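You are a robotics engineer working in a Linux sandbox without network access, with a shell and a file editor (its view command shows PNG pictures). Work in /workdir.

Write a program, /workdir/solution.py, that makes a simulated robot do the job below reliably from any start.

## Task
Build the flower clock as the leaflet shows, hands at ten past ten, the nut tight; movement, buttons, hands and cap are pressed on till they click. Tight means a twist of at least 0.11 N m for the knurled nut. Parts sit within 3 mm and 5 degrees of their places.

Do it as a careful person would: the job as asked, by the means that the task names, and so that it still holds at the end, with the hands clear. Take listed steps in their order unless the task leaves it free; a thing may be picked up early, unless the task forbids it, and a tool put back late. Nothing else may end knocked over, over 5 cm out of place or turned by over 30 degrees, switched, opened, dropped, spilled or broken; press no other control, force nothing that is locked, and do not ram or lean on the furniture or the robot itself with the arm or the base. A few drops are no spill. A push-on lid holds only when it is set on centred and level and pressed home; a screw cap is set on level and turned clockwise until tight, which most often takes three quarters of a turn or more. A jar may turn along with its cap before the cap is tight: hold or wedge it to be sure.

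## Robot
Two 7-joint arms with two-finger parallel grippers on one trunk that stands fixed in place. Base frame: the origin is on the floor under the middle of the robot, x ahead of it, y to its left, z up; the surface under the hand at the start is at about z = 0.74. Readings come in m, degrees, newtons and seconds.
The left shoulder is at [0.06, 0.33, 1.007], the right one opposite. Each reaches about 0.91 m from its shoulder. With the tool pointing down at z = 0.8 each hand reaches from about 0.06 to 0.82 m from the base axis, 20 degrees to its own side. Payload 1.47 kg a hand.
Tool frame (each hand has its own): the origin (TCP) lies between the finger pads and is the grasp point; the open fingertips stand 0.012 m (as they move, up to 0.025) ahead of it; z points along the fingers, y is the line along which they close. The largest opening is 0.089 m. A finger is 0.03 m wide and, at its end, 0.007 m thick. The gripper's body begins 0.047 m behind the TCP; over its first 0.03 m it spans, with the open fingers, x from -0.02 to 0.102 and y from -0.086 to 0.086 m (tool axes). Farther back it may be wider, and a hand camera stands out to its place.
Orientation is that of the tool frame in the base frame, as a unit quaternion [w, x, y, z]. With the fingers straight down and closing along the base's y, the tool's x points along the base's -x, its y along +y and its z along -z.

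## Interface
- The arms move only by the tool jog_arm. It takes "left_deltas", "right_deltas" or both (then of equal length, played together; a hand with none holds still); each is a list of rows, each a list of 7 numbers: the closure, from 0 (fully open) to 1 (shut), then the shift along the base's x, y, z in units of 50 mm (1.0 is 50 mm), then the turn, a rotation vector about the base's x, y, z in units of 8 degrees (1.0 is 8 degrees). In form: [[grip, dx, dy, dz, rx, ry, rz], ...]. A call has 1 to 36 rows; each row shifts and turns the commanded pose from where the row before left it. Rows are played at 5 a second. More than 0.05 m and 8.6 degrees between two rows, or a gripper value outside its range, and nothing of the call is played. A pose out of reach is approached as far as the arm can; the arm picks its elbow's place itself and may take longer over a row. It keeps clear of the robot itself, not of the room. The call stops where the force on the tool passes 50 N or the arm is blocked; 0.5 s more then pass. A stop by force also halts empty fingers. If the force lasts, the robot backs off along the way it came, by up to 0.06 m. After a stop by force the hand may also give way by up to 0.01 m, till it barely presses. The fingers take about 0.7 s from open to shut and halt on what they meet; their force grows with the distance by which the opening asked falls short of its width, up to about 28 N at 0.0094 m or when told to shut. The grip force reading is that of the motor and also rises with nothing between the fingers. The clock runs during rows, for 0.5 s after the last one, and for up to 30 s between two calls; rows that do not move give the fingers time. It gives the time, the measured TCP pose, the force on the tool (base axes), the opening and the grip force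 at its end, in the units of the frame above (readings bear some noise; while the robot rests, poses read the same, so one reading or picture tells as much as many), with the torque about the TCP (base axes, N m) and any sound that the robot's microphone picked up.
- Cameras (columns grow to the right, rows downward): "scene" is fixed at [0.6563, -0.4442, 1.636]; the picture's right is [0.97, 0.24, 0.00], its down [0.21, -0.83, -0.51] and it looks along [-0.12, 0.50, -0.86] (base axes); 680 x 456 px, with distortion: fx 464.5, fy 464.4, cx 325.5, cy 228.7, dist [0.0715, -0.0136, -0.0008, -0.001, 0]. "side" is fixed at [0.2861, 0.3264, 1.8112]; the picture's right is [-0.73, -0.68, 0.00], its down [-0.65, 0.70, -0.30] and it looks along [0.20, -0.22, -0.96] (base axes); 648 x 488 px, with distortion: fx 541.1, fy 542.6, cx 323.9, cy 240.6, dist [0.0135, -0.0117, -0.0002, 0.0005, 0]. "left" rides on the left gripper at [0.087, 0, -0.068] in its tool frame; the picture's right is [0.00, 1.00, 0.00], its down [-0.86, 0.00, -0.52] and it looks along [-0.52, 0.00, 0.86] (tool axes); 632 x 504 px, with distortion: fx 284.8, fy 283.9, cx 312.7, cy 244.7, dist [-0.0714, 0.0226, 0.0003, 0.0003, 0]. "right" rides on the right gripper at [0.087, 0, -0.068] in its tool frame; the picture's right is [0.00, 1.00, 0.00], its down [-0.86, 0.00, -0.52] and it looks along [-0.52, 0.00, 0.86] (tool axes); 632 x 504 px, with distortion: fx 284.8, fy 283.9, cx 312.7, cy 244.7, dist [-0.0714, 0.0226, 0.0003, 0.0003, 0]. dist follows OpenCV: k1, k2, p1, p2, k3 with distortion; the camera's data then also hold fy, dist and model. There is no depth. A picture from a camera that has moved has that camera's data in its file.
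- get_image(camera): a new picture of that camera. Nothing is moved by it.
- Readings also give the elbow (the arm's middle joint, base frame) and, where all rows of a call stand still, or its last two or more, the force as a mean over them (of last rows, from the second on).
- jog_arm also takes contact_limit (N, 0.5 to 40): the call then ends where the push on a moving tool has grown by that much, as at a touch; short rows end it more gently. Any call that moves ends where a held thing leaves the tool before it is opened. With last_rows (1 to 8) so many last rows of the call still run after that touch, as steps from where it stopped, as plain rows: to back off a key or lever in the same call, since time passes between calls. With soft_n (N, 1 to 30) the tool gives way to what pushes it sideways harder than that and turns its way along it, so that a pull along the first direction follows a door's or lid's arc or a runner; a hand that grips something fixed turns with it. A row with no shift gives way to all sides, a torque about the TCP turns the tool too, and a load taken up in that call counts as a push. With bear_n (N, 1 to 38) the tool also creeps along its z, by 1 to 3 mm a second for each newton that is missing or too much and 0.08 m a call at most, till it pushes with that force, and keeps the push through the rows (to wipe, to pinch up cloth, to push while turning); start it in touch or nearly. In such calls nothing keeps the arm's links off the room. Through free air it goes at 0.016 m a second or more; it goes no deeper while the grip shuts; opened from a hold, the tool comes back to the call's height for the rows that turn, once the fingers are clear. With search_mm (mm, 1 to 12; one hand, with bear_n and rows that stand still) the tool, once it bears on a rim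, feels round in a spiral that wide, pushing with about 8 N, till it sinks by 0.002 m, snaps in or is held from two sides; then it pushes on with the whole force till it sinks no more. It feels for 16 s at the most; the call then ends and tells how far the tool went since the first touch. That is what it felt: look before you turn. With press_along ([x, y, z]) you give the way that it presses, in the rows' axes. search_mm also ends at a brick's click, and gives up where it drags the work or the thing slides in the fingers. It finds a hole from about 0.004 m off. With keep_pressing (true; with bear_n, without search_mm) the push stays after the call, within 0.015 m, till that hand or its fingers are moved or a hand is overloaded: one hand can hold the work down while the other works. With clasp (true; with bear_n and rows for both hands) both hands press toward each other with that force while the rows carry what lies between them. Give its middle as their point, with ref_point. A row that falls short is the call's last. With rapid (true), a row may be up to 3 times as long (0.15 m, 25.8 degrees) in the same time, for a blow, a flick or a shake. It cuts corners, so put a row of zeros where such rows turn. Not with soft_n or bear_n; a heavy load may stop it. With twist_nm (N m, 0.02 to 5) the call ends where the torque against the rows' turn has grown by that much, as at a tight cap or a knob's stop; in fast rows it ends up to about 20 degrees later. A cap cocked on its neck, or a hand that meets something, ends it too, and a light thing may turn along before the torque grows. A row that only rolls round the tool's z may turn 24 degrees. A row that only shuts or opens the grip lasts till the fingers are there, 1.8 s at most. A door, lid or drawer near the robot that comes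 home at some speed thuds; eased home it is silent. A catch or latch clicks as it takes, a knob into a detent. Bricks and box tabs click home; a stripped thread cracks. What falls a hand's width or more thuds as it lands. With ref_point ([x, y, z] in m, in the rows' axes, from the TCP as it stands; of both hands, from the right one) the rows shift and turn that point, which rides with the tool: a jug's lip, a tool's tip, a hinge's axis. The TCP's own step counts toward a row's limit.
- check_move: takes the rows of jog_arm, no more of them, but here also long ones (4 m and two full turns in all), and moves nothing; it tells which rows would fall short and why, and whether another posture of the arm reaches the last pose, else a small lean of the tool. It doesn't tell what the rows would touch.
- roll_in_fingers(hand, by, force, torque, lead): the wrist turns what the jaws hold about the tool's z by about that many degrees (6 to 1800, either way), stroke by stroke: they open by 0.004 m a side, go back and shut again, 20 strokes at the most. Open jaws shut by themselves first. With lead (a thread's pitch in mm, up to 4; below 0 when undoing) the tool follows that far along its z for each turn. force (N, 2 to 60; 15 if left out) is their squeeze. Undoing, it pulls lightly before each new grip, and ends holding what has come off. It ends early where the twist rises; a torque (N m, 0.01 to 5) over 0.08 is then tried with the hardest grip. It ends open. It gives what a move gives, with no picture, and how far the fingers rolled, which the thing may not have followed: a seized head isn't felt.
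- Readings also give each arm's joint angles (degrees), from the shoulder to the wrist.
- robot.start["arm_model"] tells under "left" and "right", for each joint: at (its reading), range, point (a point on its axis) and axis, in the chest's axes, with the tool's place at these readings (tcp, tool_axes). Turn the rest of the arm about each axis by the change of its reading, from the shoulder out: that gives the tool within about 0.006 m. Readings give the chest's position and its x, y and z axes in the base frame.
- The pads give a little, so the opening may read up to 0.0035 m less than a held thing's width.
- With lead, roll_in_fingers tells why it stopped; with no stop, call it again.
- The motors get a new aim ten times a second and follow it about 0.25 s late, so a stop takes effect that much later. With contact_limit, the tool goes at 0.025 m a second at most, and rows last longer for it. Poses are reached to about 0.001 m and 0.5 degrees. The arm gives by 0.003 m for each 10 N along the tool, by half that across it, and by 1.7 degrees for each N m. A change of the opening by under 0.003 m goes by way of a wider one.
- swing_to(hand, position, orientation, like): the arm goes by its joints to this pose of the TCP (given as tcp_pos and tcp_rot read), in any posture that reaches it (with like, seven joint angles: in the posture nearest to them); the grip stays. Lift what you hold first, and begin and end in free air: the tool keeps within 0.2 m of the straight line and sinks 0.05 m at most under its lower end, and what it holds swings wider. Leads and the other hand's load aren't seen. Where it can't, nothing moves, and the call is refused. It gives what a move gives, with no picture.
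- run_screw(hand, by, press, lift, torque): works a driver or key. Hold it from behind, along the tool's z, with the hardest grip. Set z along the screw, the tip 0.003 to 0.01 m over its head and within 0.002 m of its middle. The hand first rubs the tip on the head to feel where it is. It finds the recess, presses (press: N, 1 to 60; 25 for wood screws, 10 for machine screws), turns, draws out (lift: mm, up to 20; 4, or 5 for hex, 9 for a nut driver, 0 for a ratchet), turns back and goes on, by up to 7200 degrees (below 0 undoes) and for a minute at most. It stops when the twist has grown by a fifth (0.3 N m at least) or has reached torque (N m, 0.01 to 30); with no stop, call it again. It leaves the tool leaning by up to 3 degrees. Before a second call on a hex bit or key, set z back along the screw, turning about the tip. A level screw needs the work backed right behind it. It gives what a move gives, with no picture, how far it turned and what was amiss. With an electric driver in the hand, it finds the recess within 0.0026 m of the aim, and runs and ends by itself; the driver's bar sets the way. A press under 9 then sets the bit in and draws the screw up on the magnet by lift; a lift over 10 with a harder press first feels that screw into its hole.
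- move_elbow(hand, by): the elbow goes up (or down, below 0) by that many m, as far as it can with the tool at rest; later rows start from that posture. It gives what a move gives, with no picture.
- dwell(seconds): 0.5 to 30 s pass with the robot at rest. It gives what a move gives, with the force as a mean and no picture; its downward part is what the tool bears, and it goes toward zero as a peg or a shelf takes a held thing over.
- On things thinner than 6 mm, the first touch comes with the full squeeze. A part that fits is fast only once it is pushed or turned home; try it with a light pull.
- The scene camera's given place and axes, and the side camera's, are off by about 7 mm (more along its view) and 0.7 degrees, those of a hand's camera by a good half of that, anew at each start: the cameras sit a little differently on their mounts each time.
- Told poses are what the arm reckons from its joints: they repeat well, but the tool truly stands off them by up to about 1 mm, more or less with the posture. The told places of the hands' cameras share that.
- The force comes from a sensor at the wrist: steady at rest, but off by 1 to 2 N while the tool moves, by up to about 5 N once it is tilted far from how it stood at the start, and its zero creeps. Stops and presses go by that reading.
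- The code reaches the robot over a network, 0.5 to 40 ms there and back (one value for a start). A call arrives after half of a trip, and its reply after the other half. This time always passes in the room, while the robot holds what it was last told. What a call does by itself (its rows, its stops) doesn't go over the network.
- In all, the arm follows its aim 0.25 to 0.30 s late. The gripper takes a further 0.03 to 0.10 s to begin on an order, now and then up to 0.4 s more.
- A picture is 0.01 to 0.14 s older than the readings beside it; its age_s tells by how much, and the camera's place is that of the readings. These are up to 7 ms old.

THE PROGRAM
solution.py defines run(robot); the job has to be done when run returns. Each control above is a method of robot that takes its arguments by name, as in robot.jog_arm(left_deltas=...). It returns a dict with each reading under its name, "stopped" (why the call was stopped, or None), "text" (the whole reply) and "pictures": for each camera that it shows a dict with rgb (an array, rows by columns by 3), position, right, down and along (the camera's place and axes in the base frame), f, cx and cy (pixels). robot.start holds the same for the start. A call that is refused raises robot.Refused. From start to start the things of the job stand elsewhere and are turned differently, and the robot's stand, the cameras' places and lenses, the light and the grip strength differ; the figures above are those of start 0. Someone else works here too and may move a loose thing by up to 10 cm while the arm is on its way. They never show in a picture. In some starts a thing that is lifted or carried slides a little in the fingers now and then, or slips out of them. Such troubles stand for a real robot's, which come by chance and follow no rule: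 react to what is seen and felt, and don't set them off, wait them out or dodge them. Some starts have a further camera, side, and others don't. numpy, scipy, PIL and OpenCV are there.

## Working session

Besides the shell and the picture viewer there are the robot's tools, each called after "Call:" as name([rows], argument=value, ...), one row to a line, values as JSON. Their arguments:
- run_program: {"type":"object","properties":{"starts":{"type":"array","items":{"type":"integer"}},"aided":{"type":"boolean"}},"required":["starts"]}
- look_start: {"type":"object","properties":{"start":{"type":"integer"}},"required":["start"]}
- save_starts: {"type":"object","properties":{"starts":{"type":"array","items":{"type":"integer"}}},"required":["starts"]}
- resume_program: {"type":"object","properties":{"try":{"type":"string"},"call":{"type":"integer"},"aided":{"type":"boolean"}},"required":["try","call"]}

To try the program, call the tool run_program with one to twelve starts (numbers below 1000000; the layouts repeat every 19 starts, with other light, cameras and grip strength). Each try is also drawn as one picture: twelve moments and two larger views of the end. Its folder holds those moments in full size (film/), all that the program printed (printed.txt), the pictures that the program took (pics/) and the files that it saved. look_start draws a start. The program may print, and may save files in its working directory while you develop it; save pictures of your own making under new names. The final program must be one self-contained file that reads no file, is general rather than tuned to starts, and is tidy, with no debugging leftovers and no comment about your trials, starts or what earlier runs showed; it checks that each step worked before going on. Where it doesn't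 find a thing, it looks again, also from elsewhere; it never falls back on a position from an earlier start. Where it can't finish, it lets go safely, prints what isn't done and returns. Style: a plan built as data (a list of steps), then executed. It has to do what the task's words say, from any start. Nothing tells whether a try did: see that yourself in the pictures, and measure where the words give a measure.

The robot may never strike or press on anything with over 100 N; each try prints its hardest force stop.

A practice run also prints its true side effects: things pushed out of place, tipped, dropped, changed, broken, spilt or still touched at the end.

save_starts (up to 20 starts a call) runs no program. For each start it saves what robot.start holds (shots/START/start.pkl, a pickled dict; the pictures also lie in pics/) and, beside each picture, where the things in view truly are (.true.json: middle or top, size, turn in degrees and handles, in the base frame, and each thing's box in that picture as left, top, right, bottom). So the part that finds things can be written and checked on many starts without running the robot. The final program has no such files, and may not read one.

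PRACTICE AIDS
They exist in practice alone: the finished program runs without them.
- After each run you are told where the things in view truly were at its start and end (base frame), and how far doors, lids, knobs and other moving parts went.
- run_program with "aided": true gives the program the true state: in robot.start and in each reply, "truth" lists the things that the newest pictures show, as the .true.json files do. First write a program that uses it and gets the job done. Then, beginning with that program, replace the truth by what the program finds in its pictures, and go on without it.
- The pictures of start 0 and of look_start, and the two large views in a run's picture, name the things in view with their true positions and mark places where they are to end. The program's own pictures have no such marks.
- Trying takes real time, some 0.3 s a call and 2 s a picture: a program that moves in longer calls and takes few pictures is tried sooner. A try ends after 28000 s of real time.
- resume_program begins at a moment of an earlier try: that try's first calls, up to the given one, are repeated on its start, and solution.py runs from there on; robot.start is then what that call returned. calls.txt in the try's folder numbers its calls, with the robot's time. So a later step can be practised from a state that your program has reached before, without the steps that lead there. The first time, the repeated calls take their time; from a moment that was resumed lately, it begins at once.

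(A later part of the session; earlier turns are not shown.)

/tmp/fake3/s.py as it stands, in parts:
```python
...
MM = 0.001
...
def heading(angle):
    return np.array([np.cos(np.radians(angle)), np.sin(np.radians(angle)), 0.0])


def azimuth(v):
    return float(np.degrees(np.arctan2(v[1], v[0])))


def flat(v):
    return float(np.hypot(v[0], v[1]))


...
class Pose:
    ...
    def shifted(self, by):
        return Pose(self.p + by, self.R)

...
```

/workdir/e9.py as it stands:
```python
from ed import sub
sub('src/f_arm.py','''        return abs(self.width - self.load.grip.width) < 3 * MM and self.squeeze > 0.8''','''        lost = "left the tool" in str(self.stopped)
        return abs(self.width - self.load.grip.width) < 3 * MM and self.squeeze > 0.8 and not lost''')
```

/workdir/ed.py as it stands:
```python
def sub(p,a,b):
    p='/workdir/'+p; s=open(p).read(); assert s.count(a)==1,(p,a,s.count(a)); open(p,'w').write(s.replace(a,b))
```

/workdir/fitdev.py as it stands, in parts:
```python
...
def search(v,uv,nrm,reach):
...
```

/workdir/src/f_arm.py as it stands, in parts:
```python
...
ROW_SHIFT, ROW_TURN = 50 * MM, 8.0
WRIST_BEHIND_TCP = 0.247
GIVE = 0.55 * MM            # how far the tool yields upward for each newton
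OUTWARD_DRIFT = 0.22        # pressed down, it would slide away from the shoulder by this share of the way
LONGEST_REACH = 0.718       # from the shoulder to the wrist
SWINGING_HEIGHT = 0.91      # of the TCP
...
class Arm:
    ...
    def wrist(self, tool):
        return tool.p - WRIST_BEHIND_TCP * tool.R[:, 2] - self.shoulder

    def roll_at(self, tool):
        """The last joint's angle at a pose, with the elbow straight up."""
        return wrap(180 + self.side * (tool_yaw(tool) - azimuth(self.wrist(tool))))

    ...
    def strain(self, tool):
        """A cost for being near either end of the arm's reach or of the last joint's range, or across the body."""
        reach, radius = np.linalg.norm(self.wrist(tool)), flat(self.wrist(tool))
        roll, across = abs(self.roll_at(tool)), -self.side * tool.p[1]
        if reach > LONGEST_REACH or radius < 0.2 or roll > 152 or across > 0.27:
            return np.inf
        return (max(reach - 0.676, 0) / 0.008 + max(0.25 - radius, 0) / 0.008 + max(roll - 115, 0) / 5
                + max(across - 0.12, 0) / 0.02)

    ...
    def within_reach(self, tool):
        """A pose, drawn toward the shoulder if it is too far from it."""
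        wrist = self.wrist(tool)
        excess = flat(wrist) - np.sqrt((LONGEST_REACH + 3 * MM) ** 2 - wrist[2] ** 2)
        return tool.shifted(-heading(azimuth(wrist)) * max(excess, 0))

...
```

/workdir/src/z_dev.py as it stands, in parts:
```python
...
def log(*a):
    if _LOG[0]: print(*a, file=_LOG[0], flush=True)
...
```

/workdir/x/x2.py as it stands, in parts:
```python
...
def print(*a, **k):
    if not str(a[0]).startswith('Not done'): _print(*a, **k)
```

```bash
cd /workdir && ls -lt x | head; ls -d runs/02[3-6]*; for f in x/x1.py x/x2.py; do echo "--- $f"; cat $f | cut -c1-200; done | head -120; for r in runs/02[3-6]_*; do echo "== $r"; head -c 1500 $r/printed.txt; done | cut -c1-200 | head -120
```

```text
total 12
-rw-r--r-- 1 agent agent 5799 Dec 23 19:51 x2.py
-rw-r--r-- 1 agent agent 2362 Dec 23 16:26 x1.py
runs/023_start0
runs/023_start1
runs/023_start18
runs/023_start28
runs/024_start0
runs/024_start1
runs/024_start18
runs/024_start28
runs/025_start28
runs/026_start28
--- x/x1.py

def tr(tap, *names):
    return [(t['name'][:12], t['centre'], t['yaw'], t['tilt']) for t in getattr(tap, 'truth', []) if any(n in t['name'] for n in names)]
def _exp(s, step):
    tap = s.left.robot; P = make_plan()
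    for st in (P[3], P[1]):
        try:
            s.take(st); s.set_down()
        except Trouble as e: print('first', e)
        for press, sq in [(0, 2.5), (3, 2.5), (0, 5), (3, 5), (6, 9)]:
            try:
                thing = s.find(st.kind); planner, g = s.plan_grasp(thing, st.seat); s.use(g.arm); arm = s.arm
                arm.opening = g.load.grip.width + 2 * g.play
                s.go(g.tool); thing = s.inspect(thing)
                if not thing: print('lost'); continue
                g = s.plan_grasp(thing, st.seat)[1]
                if g.arm is not arm: print('other arm'); continue
                s.go(g.tool); arm.move(g.tool.shifted(UP * 14 * MM)); arm.feel(-UP * 19 * MM)
                if press: arm.shift(arm.downward * GIVE * press)
                arm.opening = g.load.grip.width - sq * MM; arm.play(arm.rows() * 2); w0, g0, f0 = arm.width, arm.squeeze, arm.push
                s.go(arm.pose); arm.load = g.load; ok = arm.holds(); v = arm.look(); s.see_load(v)
                print(st.name[:5], press, sq, f'w{w0*1000:.1f} g{g0} F{f0} lifted w{arm.width*1000:.1f} g{arm.squeeze}', ok, mm(arm.load.pose.p - arm.load.as_taken.p), [t[1][2:] + [t[3]] for t in tr(t
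                if ok: s.scene.forget(thing); s.set_down()
                else: arm.load = None; s.let_go()
            except Trouble as e: print(st.name[:5], press, sq, e)
    _carry(s, P[0])
    for st, a in ((P[17], 10), (P[18], -10)):
        st = replace(st, seat=st.seat.shifted(UP * 32 * MM))
        try:
            s.take(st); t = s.bring(st); s.lower(st, t); s.press(st, t); arm = s.arm
            arm.look(); print(st.name, arm.sounds, tr(tap, st.name, 'case'))
            held = arm.pose * arm.load.pose
            arm.move(held.nudged(np.r_[0, 0, 0, 0, 0, a]) * arm.load.pose.inverse()); arm.rest(); tw = arm.twist - arm.free_twist
            s.release(); s.go(arm.pose); arm.look(); print(' twisted', round(tw, 2), arm.sounds, tr(tap, st.name, 'case'))
        except Trouble as e: print(st.name, e); s.let_go()
    return False
Builder.carry_out = _exp
--- x/x2.py

def tr(tap, *names):
    return [(t['centre'], t['tilt']) for t in getattr(tap, 'truth', []) if any(n in t['name'] for n in names)]
def see(s, kind, near, yaw):
    v = s.look_from(s.arm, Pose(near + UP * 90 * MM, pointing_down(yaw)))
    b = Fit([v], [MAT], s.scene.board, [2 * MM, 0.1 * MM, 0.1 * MM, .01, .01, .3], reaches=(6, 4, 3, 2))
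    ts = s.scene.detect(v, [kind], near, 0.06)
    return (ts[0] if ts else None), b
def put(s, y):
    arm = s.arm; B = s.scene.board
    tool = Pose(B((-.125, y, 0)), pointing_down(tool_yaw(arm.pose))); tool = tool.shifted(-tool.R @ arm.load.pose.p)
    s.go(tool); arm.move(tool.shifted(UP * 20 * MM)); arm.feel(-UP * 26 * MM); s.release()
def push(s, t, by, yaw):
    arm = s.arm; d = unit(by); tool = Pose(t.pose.p - d * (t.kind.radius + 11 * MM) + UP * tip_reach(0), pointing_down(yaw)); arm.opening = 0.0
    s.go(tool); arm.move(tool.shifted(UP * 10 * MM)); arm.feel(-UP * 14 * MM, aside=(tool.p - arm.pose.p) * (1, 1, 0))
    arm.shift((tool.p - arm.pose.p) * (1, 1, 0) + by + d * 4 * MM, step=3 * MM); f = arm.push; end = arm.pose.p; arm.shift(-d * 2 * MM); arm.shift(UP * 8 * MM)
    return end, f
def _exp(s, step):
    tap = s.left.robot; P = make_plan(); B = s.scene.board; out = -B.R[:, 0]; yaw = B.yaw + 180
    m = s.scene.known(MOVEMENT)[0].pose.p; key = min({(.658, -.259): 0, (.524, -.182): 1, (.669, -.035): 28, (.56, -.232): 18}.items(), key=lambda i: flat(m[:2] - i[0]))[1]
    st = P[1] if key in (28, 18) else P[3]; kind = st.kind; y = 0.10; w = kind.grip.width
    if key in (28, 18):
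        _carry(s, P[0])
        try:
            s.take(st); arm = s.arm
            for e in [(0, 0), (.9, 0), (-.9, 0)]:
                t = s.bring(st); aside = s.line_up(t, 1.2 * MM) + arm.pose.R @ np.r_[e, 0] * MM
                arm.shift(aside); g0 = s.gap(t); arm.weave(1.2 * MM, 2, 14, 0.4 * MM); g1 = s.gap(t); wv = bool(arm.stopped)
                arm.feel(-UP * (s.gap(t) + 1 * MM), 2); g2 = s.gap(t)
                s.go(arm.pose); s.see_load(arm.look())
                print('weave', e, f'{g0*1e3:.1f} {g1*1e3:.1f} {wv} end {g2*1e3:.1f} tilt {(arm.load.as_taken.inverse() * arm.load.pose).tilt:.0f}')
        except Trouble as e: print('weave', e)
    try:
        if not s.arm.load:
            s.use(s.left); t = s.find(kind); g = cheapest(Planner(s.scene, t).grasps(s.arm, t, kind.grip), '')[1]
            t = s.inspect(t, [(0, g.tool)]); s.grasp(t, cheapest(Planner(s.scene, t).grasps(s.arm, t, kind.grip), '')[1])
        put(s, y); arm = s.arm; near = B((-.125, y, 0))
        def after(label, ws, tool, p):
            try: arm.shift(UP * 15 * MM, step=2 * MM); s.go(arm.pose); arm.rest(6)
            except Trouble as e: pass
            arm.look(); T = tr(tap, kind.name); print(label, ' '.join(ws), f'-> w{arm.width*1e3:.1f} g{arm.squeeze}', T)
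            if arm.squeeze > 0.8:
                arm.load = Load(kind, replace(kind.grip, width=arm.width), tool.inverse() * Pose(p)); put(s, y); return B((-.125, y, 0))
            return p
        for press in ((0, 10, 22) if key in (0, 28) else (4, 15)):
            t, b = see(s, kind, near, yaw)
            if not t: print('lost', tr(tap, kind.name)); return False
            tool = Pose(t.pose.p + UP * tip_reach(w), pointing_down(yaw)); arm.opening = w + 4 * MM
            s.go(tool); arm.move(tool.shifted(UP * 10 * MM)); arm.feel(-UP * 14 * MM, aside=(tool.p - arm.pose.p) * (1, 1, 0))
            arm.shift(arm.downward * GIVE * press if press else UP * 1 * MM); ws = []
            for k in (1.5, 4.6, 7.7):
                arm.opening = w - k * MM; arm.play(arm.rows() * 2); ws.append(f'{arm.width * 1e3:.1f}/{arm.squeeze}/F{arm.push}')
                if arm.width < w + 0.3 * MM and (arm.squeeze > 2.5 or arm.width < w - 1.2 * MM): break
            near = after(f'{kind.name[:5]} press {press}', ws, tool, t.pose.p)
        for c in (3, 1.5, -5):
            t, b = see(s, kind, near, yaw)
            if not t: print('lost', tr(tap, kind.name)); break
            for _ in range(3):
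                inside = b.pose.inverse()(t.pose.p)[0] + .16
                if abs(inside - c * MM) < 0.7 * MM: break
                by = inside - c * MM - (4 * MM if inside > 15 * MM and c > 0 else 0)
                end, f = push(s, t, out * by, yaw + 90); near = t.pose.p + out * by
                if c < 0: break
                t2, b = see(s, kind, near, yaw)
                if not t2: break
                log('   SLID', mm(out * by), mm(t2.pose.p - t.pose.p), f, 'ahead', (t2.pose.p - end) @ out - kind.radius); t = t2
            if c < 0:
                see(s, kind, near, yaw); T = tr(tap, kind.name); see(s, kind, near, yaw + 60); print('lean', T, 'edge', mm(B((-.16, y, 0))))
                p = np.array(T[0][0]); deep = 7.5 * MM
            else: p = t.pose.p; deep = 4.5 * MM
            if b.pose.inverse()(p)[0] + .16 > 10 * MM: print('not pushed'); break
            edge = b.pose((-.16, b.pose.inverse()(p)[1], 0))
            tool = Pose(edge + out * 18.5 * MM + UP * (tip_reach(w) - deep), pointing_down(yaw)); arm.opening = w + 8 * MM
            s.go(tool); arm.move(tool.shifted(UP * 14 * MM)); a = arm.feel(tool.p - arm.pose.p); f = arm.feel(-out * 6 * MM, 1.5, step=1 * MM)
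            d = (arm.pose.p - edge) @ out; ws = []
            for k in (2.5, 5.6, 8.7):
                arm.opening = w - k * MM; arm.play(arm.rows() * 2); ws.append(f'{arm.width * 1e3:.1f}/{arm.squeeze}')
                if arm.squeeze > 2.5: break
            near = after(f'{kind.name[:5]} c{c} in {inside*1e3:.1f} hit {a} side {f} {d*1e3:.1f}', ws, tool, p)
    except Trouble as e: print(kind.name, e); s.arm.load = None
    return False
== runs/023_start0
weave (0, 0) 17.1 17.1 False end 6.5 tilt 0
weave (0.9, 0) 17.1 16.9 False end 14.5 tilt 0
weave (-0.9, 0) 16.6 16.1 False end 6.7 tilt 0
weave (0, 0.9) 17.7 16.9 False end 6.6 tilt 0
rubbe 3 in 35.2 hit False side True 15.3 [(23.5, 0.1), (22.1, 0.1), (20.8, 0.1), (19.1, 0.1)] -> w19.1 g0.0 [([0.426, 0.22, 0.75], 0)]
rubbe 2 in 34.9 hit False side True 15.3 [(23.5, 0.1), (21.6, 0.0), (19.9, 0.0), (19.1, 0.1)] -> w19.1 g0.1 [([0.426, 0.219, 0.75], 0)]
rubbe 1.2 in 34.0 hit False side True 15.3 [(23.5, 0.0), (22.1, 0.1), (20.8, 0.0), (18.9, 0.0)] -> w18.9 g0.0 [([0.425, 0.219, 0.75], 0)]
rubber washer lean [([0.425, 0.218, 0.75], 0)] edge (393.2 220.6 749.2)
rubbe -6 in 33.0 hit False side True 15.3 [(23.5, 0.0), (21.6, 0.0), (20.4, 0.0), (18.9, 0.0)] -> w18.9 g0.0 [([0.425, 0.218, 0.75], 0)]
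brass washer the brass washer could not be taken
dial 0.97 [([0.544, 0.12, 0.779], 3)]
Not done: movement, rubber washer, dial, brass washer, nut, purple button at 12, yellow button at 1, pink button at 2, blue button at 3, purple button at 4, yellow button at 5, pink button at 6, blue 
sim 640s real 971s cpu 32s calls 393 pics 75 
== runs/023_start1
weave (0, 0) 16.9 17.1 False end 5.9 tilt 0
weave (0.9, 0) 16.3 16.3 False end 5.4 tilt 0
weave (-0.9, 0) 16.7 16.4 False end 6.0 tilt 0
weave (0, 0.9) 16.3 16.2 False end 5.6 tilt 0
rubbe 3 in 35.6 hit False side True 15.2 [(23.7, 0.1), (22.1, 0.1), (20.5, 0.0), (19.1, 0.0)] -> w19.1 g0.0 [([0.477, 0.118, 0.75], 0)]
rubbe 2 in 34.0 hit False side True 15.3 [(23.7, 0.1), (21.6, 0.1), (20.5, 0.1), (19.1, 0.1)] -> w19.1 g0.0 [([0.463, 0.116, 0.761], 90)]
lost [([0.463, 0.116, 0.761], 90)]
brass washer the brass washer could not be taken
dial 0.07 [([0.599, 0.3, 0.774], 0)]
Not done: movement, rubber washer, dial, brass washer, nut, purple button at 12, yellow button at 1, pink button at 2, blue button at 3, purple button at 4, yellow button at 5, pink button at 6, blue 
sim 529s real 798s cpu 32s calls 321 pics 65 
== runs/023_start18
weave (0, 0) 17.2 17.4 False end 7.7 tilt 0
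weave (0.9, 0) 17.5 16.1 True end 15.9 tilt 20
weave the rubber washer has slid in the fingers
rubbe 3 in 32.3 hit False side False 14.0 [(23.6, 0.5), (22.0, 0.4), (20.9, 0.5), (17.9, 0.5)] -> w19.4 g0.1 [([0.473, 0.119, 0.75], 0)]
rubbe 2 in 31.0 hit False side True 13.3 [(23.6, 0.1), (21.7, 0.0), (20.5, 0.0), (18.6, 0.0)] -> w18.6 g0.1 [([0.472, 0.119, 0.75], 0)]
rubbe 1.2 in 29.9 hit False side True 13.8 [(23.6, 0.1), (21.7, 0.1), (20.9, 0.1), (18.6, 0.1)] -> w18.6 g0.1 [([0.471, 0.119, 0.75], 0)]
rubber washer lean [([0.471, 0.118, 0.75], 0)] edge (442.6 118.9 749.3)
rubbe -6 in 29.5 hit False side True 14.0 [(23.2, 0.1), (22.4, 0.1), (20.9, 0.0), (19.4, 0.0)] -> w19.4 g0.1 [([0.471, 0.118, 0.75], 0)]
brass washer the brass washer could not be taken
dial 0.41 [([0.597, 0.198, 0.765], 8)]
Not done: movement, rubber washer, dial, brass washer, nut, purple button at 12, yellow button at 1, pink button at 2, blue button at 3, purple button at 4, yellow button at 5, pink button at 6, blue 
sim 634s real 910s cpu 32s calls 404 pics 83 
== runs/023_start28
weave (0, 0) 17.2 17.0 False end 6.7 tilt 0
weave (0.9, 0) 16.8 16.5 False end 6.9 tilt 10
weave (-0.9, 0) 16.9 16.9 False end 12.8 tilt 10
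weave (0, 0.9) 17.0 16.7 False end 11.9 tilt 10
rubbe 3 in 34.9 hit False side True 15.0 [(23.1, 0.0), (22.4, 0.0), (20.1, 0.1), (19.1, 0.1)] -> w19.1 g0.1 [([0.429, 0.276, 0.75], 0)]
rubbe 2 in 37.2 hit False side True 15.3 [(23.8, 0.1), (22.4, 0.0), (20.5, 0.0), (19.1, 0.0)] -> w19.1 g0.1 [([0.43, 0.275, 0.75], 0)]
rubbe 1.2 in 37.4 hit False side True 15.1 [(23.8, 0.0), (22.1, 0.0), (20.1, 0.0), (18.8, 0.0)] -> w18.8 g0.0 [([0.43, 0.275, 0.75], 0)]
rubber washer lean [([0.431, 0.275, 0.75], 0)] edge (392.3 271.8 748.7)
rubbe -6 in 37.7 hit False side True 15.4 [(23.1, 0.0), (22.4, 0.0), (20.8, 0.0), (18.8, 0.0)] -> w18.8 g0.0 [([0.431, 0.275, 0.75], 0)]
brass washer the brass washer could not be taken
dial 0.38 [([0.545, 0.345, 0.764], 8)]
Not done: movement, rubber washer, dial, brass washer, nut, purple button at 12, yellow button at 1, pink button at 2, blue button at 3, purple button at 4, yellow button at 5, pink button at 6, blue 
sim 620s real 955s cpu 29s calls 384 pics 74 
== runs/024_start0
brass press 0 20.4/0.2/F0.7 -> w20.4 g0.0 [([0.427, 0.222, 0.75], 0)]
brass press 10 21.6/2.1/F11.1 18.9/2.5/F14.7 -> w17.6 g0.0 [([0.426, 0.223, 0.75], 0)]
brass press 22 22.5/5.5/F25.0 19.5/5.9/F26.3 -> w18.1 g0.2 [([0.424, 0.224, 0.75], 0)]
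brass c3 in 5.0 hit False side True 15.1 19.5/0.0 16.4/0.1 13.7/0.1 -> w13.7 g0.0 [([0.4, 0.223, 0.75], 0)]
brass c1.5 in 1.6 hit False side True 15.5 19.5/0.0 16.8/0.2 13.7/0.1 -> w13.7 g0.0 [([0.402, 0.224, 0.75], 0)]
lean [([0.383, 0.223, 0.745], 25)] edge (393.3 220.8 749.2)
brass c-5 in 9.1 hit False side True 15.0 22.1/4.8 -> w22.1 g4.8 [([0.382, 0.223, 0.821], 25)]
sim 246s real 354s cpu 13s calls 149 pics 27 
== runs/024_start1
brass press 4 21.2/0.1/F6.9 17.3/0.7/F6.8 -> w17.3 g0.0 [([0.475, 0.122, 0.75], 0)]
brass press 15 20.7/1.4/F17.8 -> w20.0 g0.1 [([0.472, 0.124, 0.75], 0)]
brass c3 in 6.2 hit False side True 14.8 20.0/0.5 16.1/0.1 13.1/0.0 -> w13.1 g0.1 [([0.45, 0.122, 0.75], 0)]
brass c1.5 in 1.6 hit False side False 13.1 20.5/1.9 20.5/15.1 -> w20.5 g14.9 [([0.443, 0.123, 0.821], 0)]
lean [([0.444, 0.12, 0.75], 0)] edge (440.8 120.5 748.7)
brass c-5 in 27.0 hit False side True 15.1 20.0/1.3 20.0/15.5 -> w20.0 g15.3 [([0.444, 0.121, 0.825], 0)]
sim 253s real 340s cpu 12s calls 153 pics 26 
== runs/024_start18
weave (0, 0) 21.7 16.2 False end 7.1 tilt 0
weave (0.9, 0) 21.5 18.4 True end 17.9 tilt 0
weave (-0.9, 0) 17.2 14.6 True end 6.7 tilt 0
rubbe press 4 23.9/1.3/F3.5 -> w23.6 g0.0 [([0.478, 0.12, 0.75], 0)]
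rubbe press 15 23.6/1.1/F11.1 -> w23.9 g2.1 [([0.477, 0.119, 0.816], 0)]
rubber washer the part slipped out of the fingers
sim 215s real 298s cpu 16s calls 117 pics 28 
== runs/024_start28
movement: the movement did not click
movement: the part slipped out of the fingers
movement: no movement was found
movement: no movement was found
movement: no movement was found
movement: no movement was found
movement: no movement was found
movement: no movement was found
weave (0, 0) 17.0 11.3 False end -1.3 tilt 0
weave (0.9, 0) 17.1 12.1 False end -1.9 tilt 0
weave (-0.9, 0) 17.6 11.7 False end -0.5 tilt 0
rubbe press 0 24.8/0.2/F1.6 -> w24.8 g0.0 [([0.429, 0.272, 0.75], 0)]
rubbe press 10 25.7/3.5/F11.9 -> w24.1 g0.1 [([0.428, 0.271, 0.75], 0)]
rubber washer stopped in row 1 (left hand): the force on the tool passed its limit at 50 N (the readings are from after the stop); the commanded pose is now the measured one
sim 1780s real 2002s cpu 73s calls 886 pics 297 
== runs/025_start28
[-0.002, 1.0, -0.002, 0.009] [{'name': 'clock movement', 'centre': [0.548, 0.17, 0.783], 'size': [0.056, 0.068, 0.05], 'yaw': -90.0, 'tilt': 0, 'foot_top_z': [0.758, 0.808]}]
(0, 0, 3) (0, 0, 0) [540.2 170.6 788.6] [-0.002, 1.0, -0.002, 0.009] [0.1, -0.2, -0.7] [0.04, 0.01, -0.01] None
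(-2, 0.7, -13) (0, 0, 0) [540.5 170.7 785.2] [-0.001, 1.0, -0.002, 0.008] [-0.1, 0.1, 0.3] [0.01, 0.06, -0.02] None
(0, 0, 8) (0, 0, 0) [540.2 170.7 793.1] [-0.002, 1.0, -0.002, 0.009] [0.0, -0.1, -0.8] [0.02, 0.0, 0.0] None
(0, 0, -12) (0, 0, 0) [540.7 170.7 785.1] [-0.002, 1.0, -0.002, 0.009] [0.2, -0.2, -0.2] [0.01, 0.02, 0.0] None
(-2, 0.7, -10) (0, 0, 0) [540.5 170.7 785. ] [-0.002, 1.0, -0.002, 0.008] [-0.5, 0.2, 0.7] [-0.02, 0.02, -0.01] None
(0, 0, -3) (0, 0, 0) [540.6 170.7 784.9] [0.0, 1.0, -0.003, 0.008] [-2.5, 1.1, 5.8] [-0.05, 0.09, -0.04] None
(0, 0, 0) (0, 0, 1.5) [540.7 170.2 785. ] [-0.001, 1.0, 0.007, 0.009] [-1.0, 0.2, 5.0] [-0.12, 0.04, -0.24] None
(0, 0, 0) (0, 0, -3) [540.8 170.  785. ] [-0.001, 1.0, -0.01, 0.007] [-1.1, -0.1, 5.4] [-0.08, 0.05, 0.21] None
(0, 0, 0) (0, 0, 1.5) [540.4 170.2 785. ] [-0.001, 1.0, -0.002, 0.007] [-1.7, 0.3, 5.4] [-0.13, 0.07, -0.09] None
(0, 0, 0) (0, 2, 0) [541.1 170.2 785. ] [0.0, 1.0, -0.003, -0.007] [0.1, 0.8, 5.0] [-0.04, -0.1, 0.01] None
(0, 0, 0) (0, -4, 0) [540.2 170.2 785.4] [-0.001, 1.0, -0.003, 0.025] [-2.5, 0.8, 6.4] [-0.08, 0.16, -0.05] None
(0, 0, 0) (0, 2, 0) [540.8 170.4 784.8] [0.0, 1.0, 0.0, 0.009] [-0.8, -0.1, 4.6] [-0.04, == runs/026_start28
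(0, 0, 25) (0, 0, 0) [540.4 170.7 810.6] [0.1, -0.2, -0.9] 0.0561 None 
(0, 0, -30) (0, 0, 0) [540.6 170.6 785.3] [-0.1, -0.1, 0.0] 0.0561 None stopped in row 15 (left hand):
(-2, 0.7, -10) (0, 0, 0) [540.5 170.7 785.3] [-0.2, 0.2, 0.0] 0.0561 None stopped in row 5 (left hand): 
(0, 0, 1) (0, 0, 0) [540.7 170.7 786. ] [-0.1, 0.0, -0.8] 0.0561 None 
(0, 0, 0) (0, 0, 0) [540.7 170.7 786. ] [0.0, 0.0, -0.1] 0.064 None 
[{'name': 'clock movement', 'centre': [0.548, 0.171, 0.783], 'size': [0.056, 0.068, 0.05], 'yaw': -90.0, 'tilt': 0, 'foot_top_z': [0.758, 0.808]}]
(0, 0, 0) (0, 0, 0) [540.7 170.7 786.2] [0.0, 0.0, -0.1] 0.0561 None 
(-2, 0.7, -10) (0, 0, 0) [540.2 170.4 784.9] [-0.8, 0.4, 0.3] 0.0561 snap stopped in row 5 (left hand): 
```

```bash
cd /workdir && grep -H -E "^(brass|rubbe) [036] " runs/0[12][0-9]_start*/printed.txt | grep -v "^runs/023" | cut -c1-190 | head -40
```

```text
runs/020_start0/printed.txt:brass 0 2.5 stopped in row 4 (left hand): the held thing left the tool; the commanded pose is now the measured one
runs/020_start0/printed.txt:brass 3 2.5 stopped in row 4 (left hand): the held thing left the tool; the commanded pose is now the measured one
runs/020_start0/printed.txt:brass 0 5 stopped in row 4 (left hand): the held thing left the tool; the commanded pose is now the measured one
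runs/020_start0/printed.txt:brass 3 5 w17.2 g1.4 F8.0 lifted w16.4 g0.2 False (0.0 0.0 0.0) [[0.758, 0]] tips 0.8136
runs/020_start0/printed.txt:brass 6 9 w12.8 g1.0 F10.7 lifted w12.8 g0.1 False (0.0 0.0 0.0) [[0.758, 0]] tips 0.8120
runs/020_start0/printed.txt:rubbe 0 2.5 w23.9 g0.0 F4.1 lifted w23.5 g0.1 False (0.0 0.0 0.0) [[0.75, 0]] tips 0.8152
runs/020_start0/printed.txt:rubbe 3 2.5 w24.8 g2.4 F6.2 lifted w23.9 g0.0 False (0.0 0.0 0.0) [[0.75, 0]] tips 0.8138
runs/020_start0/printed.txt:rubbe 0 5 w20.8 g0.0 F4.5 lifted w20.8 g0.0 False (0.0 0.0 0.0) [[0.75, 0]] tips 0.8152
runs/020_start0/printed.txt:rubbe 3 5 w21.2 g1.8 F7.9 lifted w20.8 g0.0 False (0.0 0.0 0.0) [[0.75, 0]] tips 0.8131
runs/020_start0/printed.txt:rubbe 6 9 w17.2 g0.1 F10.2 lifted w16.8 g0.0 False (0.0 0.0 0.0) [[0.75, 0]] tips 0.8175
runs/020_start1/printed.txt:brass 0 2.5 w19.1 g0.6 F5.3 lifted w19.1 g0.0 False (0.0 0.0 0.0) [[0.758, 0]] tips 0.8135
runs/020_start1/printed.txt:brass 3 2.5 stopped in row 4 (left hand): the held thing left the tool; the commanded pose is now the measured one
runs/020_start1/printed.txt:brass 0 5 stopped in row 2 (left hand): the held thing left the tool; the commanded pose is now the measured one
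runs/020_start1/printed.txt:brass 3 5 stopped in row 5 (left hand): the held thing left the tool; the commanded pose is now the measured one
runs/020_start1/printed.txt:brass 6 9 stopped in row 4 (left hand): the held thing left the tool; the commanded pose is now the measured one
runs/020_start1/printed.txt:rubbe 0 2.5 w23.7 g0.0 F3.6 lifted w23.7 g0.1 False (0.0 0.0 0.0) [[0.75, 0]] tips 0.8149
runs/020_start1/printed.txt:rubbe 3 2.5 w22.1 g1.4 F7.2 lifted w23.2 g0.0 False (0.0 0.0 0.0) [[0.75, 0]] tips 0.8124
runs/020_start1/printed.txt:rubbe 0 5 w21.2 g0.3 F5.4 lifted w20.7 g0.1 False (0.0 0.0 0.0) [[0.75, 0]] tips 0.8138
runs/020_start1/printed.txt:rubbe 3 5 w18.9 g0.8 F6.9 lifted w21.2 g0.0 False (0.0 0.0 0.0) [[0.75, 0]] tips 0.8127
runs/020_start1/printed.txt:rubbe 6 9 w17.7 g0.0 F9.1 lifted w17.7 g0.0 False (0.0 0.0 0.0) [[0.75, 0]] tips 0.8165
runs/020_start4/printed.txt:brass 0 2.5 w21.6 g6.7 F0.4 lifted w21.6 g6.8 True (0.1 0.1 -3.9) [[0.824, 1]] tips 0.8165
runs/020_start4/printed.txt:brass 3 2.5 w17.6 g1.3 F5.9 lifted w19.3 g0.1 False (0.0 0.0 0.0) [[0.75, 0]] tips 0.8127
runs/020_start4/printed.txt:brass 0 5 w15.7 g0.5 F3.4 lifted w16.8 g0.0 False (0.0 0.0 0.0) [[0.75, 0]] tips 0.8142
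runs/020_start4/printed.txt:brass 3 5 w16.8 g0.4 F5.6 lifted w16.5 g0.0 False (0.0 0.0 0.0) [[0.75, 0]] tips 0.8131
runs/020_start4/printed.txt:brass 6 9 w12.9 g0.1 F7.3 lifted w12.9 g0.1 False (0.0 0.0 0.0) [[0.75, 0]] tips 0.8118
runs/020_start4/printed.txt:rubbe 0 2.5 w23.2 g0.1 F4.1 lifted w23.2 g0.1 False (0.0 0.0 0.0) [[0.75, 0]] tips 0.8143
runs/020_start4/printed.txt:rubbe 3 2.5 stopped in row 3 (left hand): the held thing left the tool; the commanded pose is now the measured one
runs/020_start4/printed.txt:rubbe 0 5 w20.4 g0.1 F3.8 lifted w20.4 g0.0 False (0.0 0.0 0.0) [[0.75, 0]] tips 0.8143
runs/020_start4/printed.txt:rubbe 3 5 stopped in row 2 (left hand): the held thing left the tool; the commanded pose is now the measured one
runs/020_start4/printed.txt:rubbe 6 9 w16.8 g0.6 F7.6 lifted w16.5 g0.0 False (0.0 0.0 0.0) [[0.75, 0]] tips 0.8165
runs/020_start7/printed.txt:brass 0 2.5 stopped in row 3 (left hand): the held thing left the tool; the commanded pose is now the measured one
runs/020_start7/printed.txt:brass 3 2.5 stopped in row 4 (left hand): the held thing left the tool; the commanded pose is now the measured one
runs/020_start7/printed.txt:brass 0 5 stopped in row 2 (left hand): the held thing left the tool; the commanded pose is now the measured one
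runs/020_start7/printed.txt:brass 3 5 w17.2 g1.4 F7.7 lifted w16.9 g0.1 False (0.0 0.0 0.0) [[0.758, 0]] tips 0.8130
runs/020_start7/printed.txt:brass 6 9 w13.3 g0.1 F9.7 lifted w13.3 g0.2 False (0.0 0.0 0.0) [[0.758, 0]] tips 0.8113
runs/020_start7/printed.txt:rubbe 0 2.5 w23.9 g1.8 F3.3 lifted w23.7 g0.1 False (0.0 0.0 0.0) [[0.75, 0]] tips 0.8148
runs/020_start7/printed.txt:rubbe 3 2.5 stopped in row 3 (left hand): the held thing left the tool; the commanded pose is now the measured one
runs/020_start7/printed.txt:rubbe 0 5 w20.8 g0.0 F4.2 lifted w20.8 g0.1 False (0.0 0.0 0.0) [[0.75, 0]] tips 0.8140
runs/020_start7/printed.txt:rubbe 3 5 w20.8 g0.4 F6.7 lifted w20.8 g0.1 False (0.0 0.0 0.0) [[0.75, 0]] tips 0.8129
runs/020_start7/printed.txt:rubbe 6 9 w16.9 g0.2 F8.1 lifted w16.4 g0.1 False (0.0 0.0 0.0) [[0.75, 0]] tips 0.8166
```

```bash
cd /workdir && cat > t88.py <<'E'
import glob,re,collections,sys
N=collections.Counter(); S=collections.defaultdict(list)
for f in sorted(glob.glob('runs/019_start*/log.txt')+glob.glob('runs/02[1278]_start*/log.txt')+glob.glob('runs/029_*/log.txt')+glob.glob('runs/0[3-9]*_start*/log.txt')):
    name=None; inj=False
    for l in open(f):
        m=re.match(r'=== step \d+ (.*?)( at \d+)? after',l)
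        if m: name=m.group(1).split()[-1] if 'washer' not in l else m.group(1)
        if 'INJECT' in l: inj=True
        if 'grasp.close_on' in l and not re.search(r' w0\.\d ',l): N[name]+=1
        if 'left the tool' in l or (inj and re.match(r'\d+ \d+s',l)):
            if not inj: S[name].append(f[5:16].replace('_start','/').strip('/')+':'+l.split()[3].split('.')[-2][:5]+'.'+l.split()[3].split('.')[-1][:4]+' '+re.search(r'row (\d+)',l).group(1)+'/'+l.split()[4])
            inj=False
        if 'see_load' in l and ': False' in l: S[name].append(f[5:16].replace('_start','/').strip('/')+':slid')
for k in N: print(k,N[k],S[k])
E
python t88.py
```

```text
movement 80 ['019/5:go.trav 7/11r', '021/8:slid']
rubber washer 43 ['021/12:slid', '021/12:slid', '021/12:slid', '021/12:slid', '021/12:slid', '021/12:slid', '021/12:slid', '021/12:slid', '021/12:slid', '021/12:slid', '021/12:slid', '022/18:slid', '022/28:slid', '022/28:slid', '022/28:slid', '027/30:lower.weav 21/36r']
dial 58 ['019/2:go.trav 5/13r']
brass washer 36 ['019/0:settl.feel 6/9r', '019/2:go.trav 4/10r', '028/42:go.trav 2/10r', '028/45:bring.feel 9/9r']
nut 42 ['022/21:go.trav 9/17r']
button 374 ['021/16:slid', '021/6:go.trav 14/15r', '021/6:go.trav 15/16r', '022/18:go.trav 18/18r']
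hand 56 ['022/21:go.trav 14/14r']
cap 21 ['022/27:slid']
```

```bash
cd /workdir && PYTHONPATH=. python - <<'E'
import ed
f='src/f_arm.py'
ed.sub(f,'''WRIST_BEHIND_TCP = 0.247
''','''WRIST_BEHIND_TCP, WRIST_OFFSET = 0.247, 0.076
''')
ed.sub(f,'''LONGEST_REACH = 0.718       # from the shoulder to the wrist''','''LONGEST_REACH = 0.642       # of the upper arm and the forearm together''')
ed.sub(f,'''    def roll_at(self, tool):''','''    def stretch(self, tool):
        """The distance from the shoulder to the end of the forearm, which lies beside the tool's axis."""
        x, y, z = self.wrist(tool) @ tool.R
        return np.hypot(np.hypot(x, y) - WRIST_OFFSET, z)

    def roll_at(self, tool):''')
ed.sub(f,'''reach, radius = np.linalg.norm(self.wrist(tool)), flat(self.wrist(tool))''','''reach, radius = self.stretch(tool), flat(self.wrist(tool))''')
ed.sub(f,'''max(reach - 0.676, 0) / 0.008''','''max(reach - 0.6, 0) / 0.008''')
ed.sub(f,'''        wrist = self.wrist(tool)
        excess = flat(wrist) - np.sqrt((LONGEST_REACH + 3 * MM) ** 2 - wrist[2] ** 2)
        return tool.shifted(-heading(azimuth(wrist)) * max(excess, 0))''','''        excess = self.stretch(tool) - LONGEST_REACH - 3 * MM
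        return tool.shifted(-heading(azimuth(self.wrist(tool))) * 1.05 * max(excess, 0))''')
E
grep -E "fell short" -B2 runs/028_start39/log.txt | head -8 | cut -c1-170; grep -A2000 "=== step 0" runs/028_start40/log.txt | grep -B2000 "=== step 1 " | grep -E "INJECT|plan_grasp|inspect |TROUBLE|close_on" | cut -c1-190 | head -50;  cat runs/028_start40/printed.txt | head -8
```

```text
1276 2384s r look_from.go.swing.swing swing_to #398  -> (682.9 -490.5 910.1) F[-0.7, 1.0, -1.1] Tz-0.05 w88.6 g0.0 q45,-18  
1277 2387s r inspect.look_from.go.travel 11r d(261.6 1.3 -67.3) a0  -> (930.4 -487.9 841.2) F[-0.5, 1.7, -1.9] Tz-0.12 w88.6 g0.1 q21,-22  
   inspect: TROUBLE the arm fell short
--
1293 2416s r look_from.go.swing.swing swing_to #403  -> (683.0 -489.9 910.1) F[-0.9, 1.0, -0.9] Tz-0.07 w88.6 g0.0 q46,-22  
1294 2419s r inspect.look_from.go.travel 11r d(261.3 0.6 -67.4) a0  -> (929.9 -489.4 842.8) F[-0.9, 0.8, -0.4] Tz-0.06 w88.6 g0.1 q20,-23  
   inspect: TROUBLE the arm fell short
   plan_grasp 0.2s: movement (594.0 -43.5 748.7) y89.9 t0.0 s0.92: right grip (594.0 -43.5 778.3) yaw -90 lean 0 in(0.0 0.0 29.5) ground False play 0.006
   inspect 1.4s: movement (594.0 -43.5 748.7) y89.9 t0.0 s0.92 -> movement (592.9 -45.9 748.8) y90.1 t0.0 s0.71
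   plan_grasp 0.2s: movement (592.9 -45.9 748.8) y90.1 t0.0 s0.71: right grip (592.9 -45.9 778.3) yaw -90 lean 0 in(0.0 0.0 29.5) ground False play 0.006
29 58s r take.grasp.close_on 1r d(0.0 0.0 0.0) a0  -> (594.2 -46.8 778.4) F[0.2, 0.0, 0.1] Tz0.0 w55.9 g27.8 q20,-51  
   INJECT drop at row 12
   plan_grasp 0.2s: movement (561.3 20.6 781.1) y26.2 t133.1 s0.82: left CARRY (568.7 18.5 782.9) yaw 113 lean 0 in(-4.8 6.0 1.8) ground False play 0.006
   inspect 1.1s: movement (561.3 20.6 781.1) y26.2 t133.1 s0.82 -> movement (561.4 20.2 780.4) y28.3 t128.7 s0.69
   plan_grasp 0.2s: movement (561.4 20.2 780.4) y28.3 t128.7 s0.69: left CARRY (569.3 18.3 783.0) yaw 118 lean 0 in(-5.5 6.0 2.5) ground False play 0.006
54 103s l take.grasp.close_on 1r d(0.0 0.0 0.0) a0  -> (568.9 19.4 783.5) F[-0.1, 0.3, 0.0] Tz0.01 w68.0 g27.8 q3,-29  
   plan_grasp 0.2s: movement (427.0 -99.6 776.6) y29.9 t80.5 s2.00: left CARRY (435.7 -102.6 784.7) yaw 120 lean 0 in(-6.9 6.0 8.1) ground False play 0.006
   inspect 1.2s: movement (427.0 -99.6 776.6) y29.9 t80.5 s2.00 -> None
   plan_grasp 0.2s: movement (441.7 -125.4 779.9) y30.3 t128.9 s0.77: left CARRY (449.6 -127.1 782.5) yaw 120 lean 0 in(-5.4 6.0 2.5) ground False play 0.006
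   inspect 1.5s: movement (441.7 -125.4 779.9) y30.3 t128.9 s0.77 -> movement (442.1 -126.4 778.7) y30.2 t125.9 s0.71
   plan_grasp 0.2s: movement (442.1 -126.4 778.7) y30.2 t125.9 s0.71: left CARRY (450.1 -128.3 781.5) yaw 120 lean 0 in(-5.6 6.0 2.8) ground False play 0.006
71 129s l take.grasp.close_on 1r d(0.0 0.0 0.0) a0  -> (450.2 -126.3 781.5) F[0.0, 0.0, 0.4] Tz0.01 w68.0 g28.6 q3,-9  
   plan_grasp 0.3s: movement (428.8 -101.8 777.0) y29.7 t89.8 s2.00: right CARRY (437.5 -104.9 783.9) yaw 120 lean 0 in(-7.0 6.0 6.9) ground False play 0.006
   inspect 1.7s: movement (428.8 -101.8 777.0) y29.7 t89.8 s2.00 -> None
   plan_grasp 0.3s: movement (399.5 -170.3 773.2) y42.1 t92.4 s0.74: right CARRY (408.7 -171.5 779.4) yaw 132 lean 0 in(-7.0 6.0 6.2) ground False play 0.006
   inspect 1.5s: movement (399.5 -170.3 773.2) y42.1 t92.4 s0.74 -> movement (411.4 -178.6 777.2) y41.8 t90.8 s0.76
   plan_grasp 0.3s: movement (411.4 -178.6 777.2) y41.8 t90.8 s0.76: right CARRY (407.7 -165.6 781.8) yaw 132 lean 48 in(4.7 6.0 12.1) ground False play 0.006
103 200s r take.grasp.close_on 1r d(0.0 0.0 0.0) a0  -> (408.5 -166.8 780.5) F[-0.3, -0.6, 0.2] Tz0.07 w68.0 g27.6 q26,153  
   plan_grasp 0.3s: movement (435.1 -109.7 782.2) y50.0 t0.0 s2.00: right grip (435.1 -109.7 811.8) yaw -130 lean 0 in(0.0 0.0 29.5) ground False play 0.006
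   inspect 1.5s: movement (435.1 -109.7 782.2) y50.0 t0.0 s2.00 -> movement (416.9 -91.2 780.8) y42.8 t128.0 s0.76
   plan_grasp 0.2s: movement (416.9 -91.2 780.8) y42.8 t128.0 s0.76: right CARRY (427.0 -93.2 782.8) yaw -47 lean 24 in(6.8 -6.0 5.2) ground False play 0.006
116 224s r take.grasp.close_on 1r d(0.0 0.0 0.0) a0  -> (428.0 -94.5 782.2) F[0.1, 0.4, 0.3] Tz0.02 w68.0 g27.9 q19,-129  
   plan_grasp 0.4s: movement (442.3 -102.8 777.5) y50.0 t82.0 s2.00: right CARRY (453.6 -104.5 784.8) yaw -40 lean 24 in(5.9 -6.0 10.6) ground False play 0.006
   inspect 1.3s: movement (442.3 -102.8 777.5) y50.0 t82.0 s2.00 -> None
   plan_grasp 0.2s: movement (465.3 -122.9 779.9) y49.8 t127.8 s0.89: right CARRY (474.5 -122.8 782.4) yaw -40 lean 12 in(6.3 -6.0 3.9) ground False play 0.006
   inspect 1.4s: movement (465.3 -122.9 779.9) y49.8 t127.8 s0.89 -> movement (465.4 -122.8 781.0) y49.7 t128.2 s0.86
   plan_grasp 0.2s: movement (465.4 -122.8 781.0) y49.7 t128.2 s0.86: right CARRY (474.5 -122.7 783.4) yaw -40 lean 12 in(6.3 -6.0 3.8) ground False play 0.006
131 248s r take.grasp.close_on 1r d(0.0 0.0 0.0) a0  -> (475.9 -123.8 782.5) F[0.0, 0.0, 0.3] Tz0.01 w68.0 g27.1 q19,-123  
   plan_grasp 0.2s: movement (441.2 -99.6 777.2) y49.1 t90.0 s0.59: left CARRY (452.4 -101.3 783.6) yaw 139 lean 22 in(-6.5 6.0 9.6) ground False play 0.006
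   inspect 1.2s: movement (441.2 -99.6 777.2) y49.1 t90.0 s0.59 -> movement (453.9 -111.4 777.7) y49.6 t90.1 s0.76
   plan_grasp 0.3s: movement (453.9 -111.4 777.7) y49.6 t90.1 s0.76: left CARRY (448.5 -99.0 782.4) yaw 140 lean 48 in(4.7 6.0 12.1) ground False play 0.006
189 373s l take.grasp.close_on 1r d(0.0 0.0 0.0) a0  -> (448.8 -97.7 782.7) F[0.5, 0.1, 0.3] Tz-0.04 w68.0 g28.2 q-12,8  
   plan_grasp 0.3s: movement (450.3 -108.4 781.8) y49.8 t0.0 s2.00: left grip (450.3 -108.4 811.4) yaw -130 lean 0 in(0.0 0.0 29.5) ground False play 0.006
   inspect 1.4s: movement (450.3 -108.4 781.8) y49.8 t0.0 s2.00 -> movement (434.4 -94.4 780.2) y48.9 t128.6 s0.78
   plan_grasp 0.2s: movement (434.4 -94.4 780.2) y48.9 t128.6 s0.78: left CARRY (444.4 -95.1 782.2) yaw 139 lean 22 in(-6.7 6.0 4.9) ground False play 0.006
204 400s l take.grasp.close_on 1r d(0.0 0.0 0.0) a0  -> (443.6 -94.1 781.4) F[-0.1, -0.1, -0.3] Tz-0.01 w68.0 g28.0 q8,9  
   plan_grasp 0.3s: movement (443.0 -104.0 777.0) y49.8 t82.8 s2.00: left CARRY (454.1 -105.6 784.3) yaw 140 lean 22 in(-6.1 6.0 10.3) ground False play 0.006
   inspect 1.3s: movement (443.0 -104.0 777.0) y49.8 t82.8 s2.00 -> None
   plan_grasp 0.2s: movement (463.2 -121.9 778.9) y49.2 t128.4 s0.81: right CARRY (472.5 -121.9 781.5) yaw -40 lean 12 in(6.3 -6.0 3.9) ground False play 0.006
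   inspect 1.2s: movement (463.2 -121.9 778.9) y49.2 t128.4 s0.81 -> movement (463.3 -120.7 780.7) y48.8 t128.2 s0.87
   plan_grasp 0.2s: movement (463.3 -120.7 780.7) y48.8 t128.2 s0.87: right CARRY (471.4 -119.8 783.3) yaw 139 lean 0 in(-5.5 6.0 2.6) ground False play 0.006
232 456s r take.grasp.close_on 1r d(0.0 0.0 0.0) a0  -> (473.0 -120.7 783.9) F[-0.4, 0.2, 2.9] Tz0.01 w68.0 g28.5 q11,72  
   plan_grasp 0.0s: movement (441.9 -103.3 777.5) y49.8 t80.2 s2.00: None
   plan_grasp 0.2s: movement (466.3 -124.1 780.0) y49.4 t128.2 s0.89: right CARRY (475.4 -124.1 782.5) yaw -41 lean 12 in(6.3 -6.0 3.8) ground False play 0.006
   inspect 1.2s: movement (466.3 -124.1 780.0) y49.4 t128.2 s0.89 -> movement (466.1 -124.1 781.0) y49.5 t128.3 s0.85
   plan_grasp 0.2s: movement (466.1 -124.1 781.0) y49.5 t128.3 s0.85: right CARRY (475.3 -124.0 783.5) yaw -40 lean 12 in(6.3 -6.0 3.8) ground False play 0.006
247 482s r take.grasp.close_on 1r d(0.0 0.0 0.0) a0  -> (476.8 -125.6 783.6) F[-0.5, 0.2, 2.7] Tz0.01 w68.0 g27.8 q-26,-139  
inject 0 movement: the part slipped out of the fingers
movement: no movement was found
movement: the movement could not be taken
inject 2 dial: the part slipped out of the fingers
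inject 4 nut: the part slipped out of the fingers
nut: the fingers did not close on the part
nut: the fingers did not close on the part
nut: the fingers did not close on the part
```

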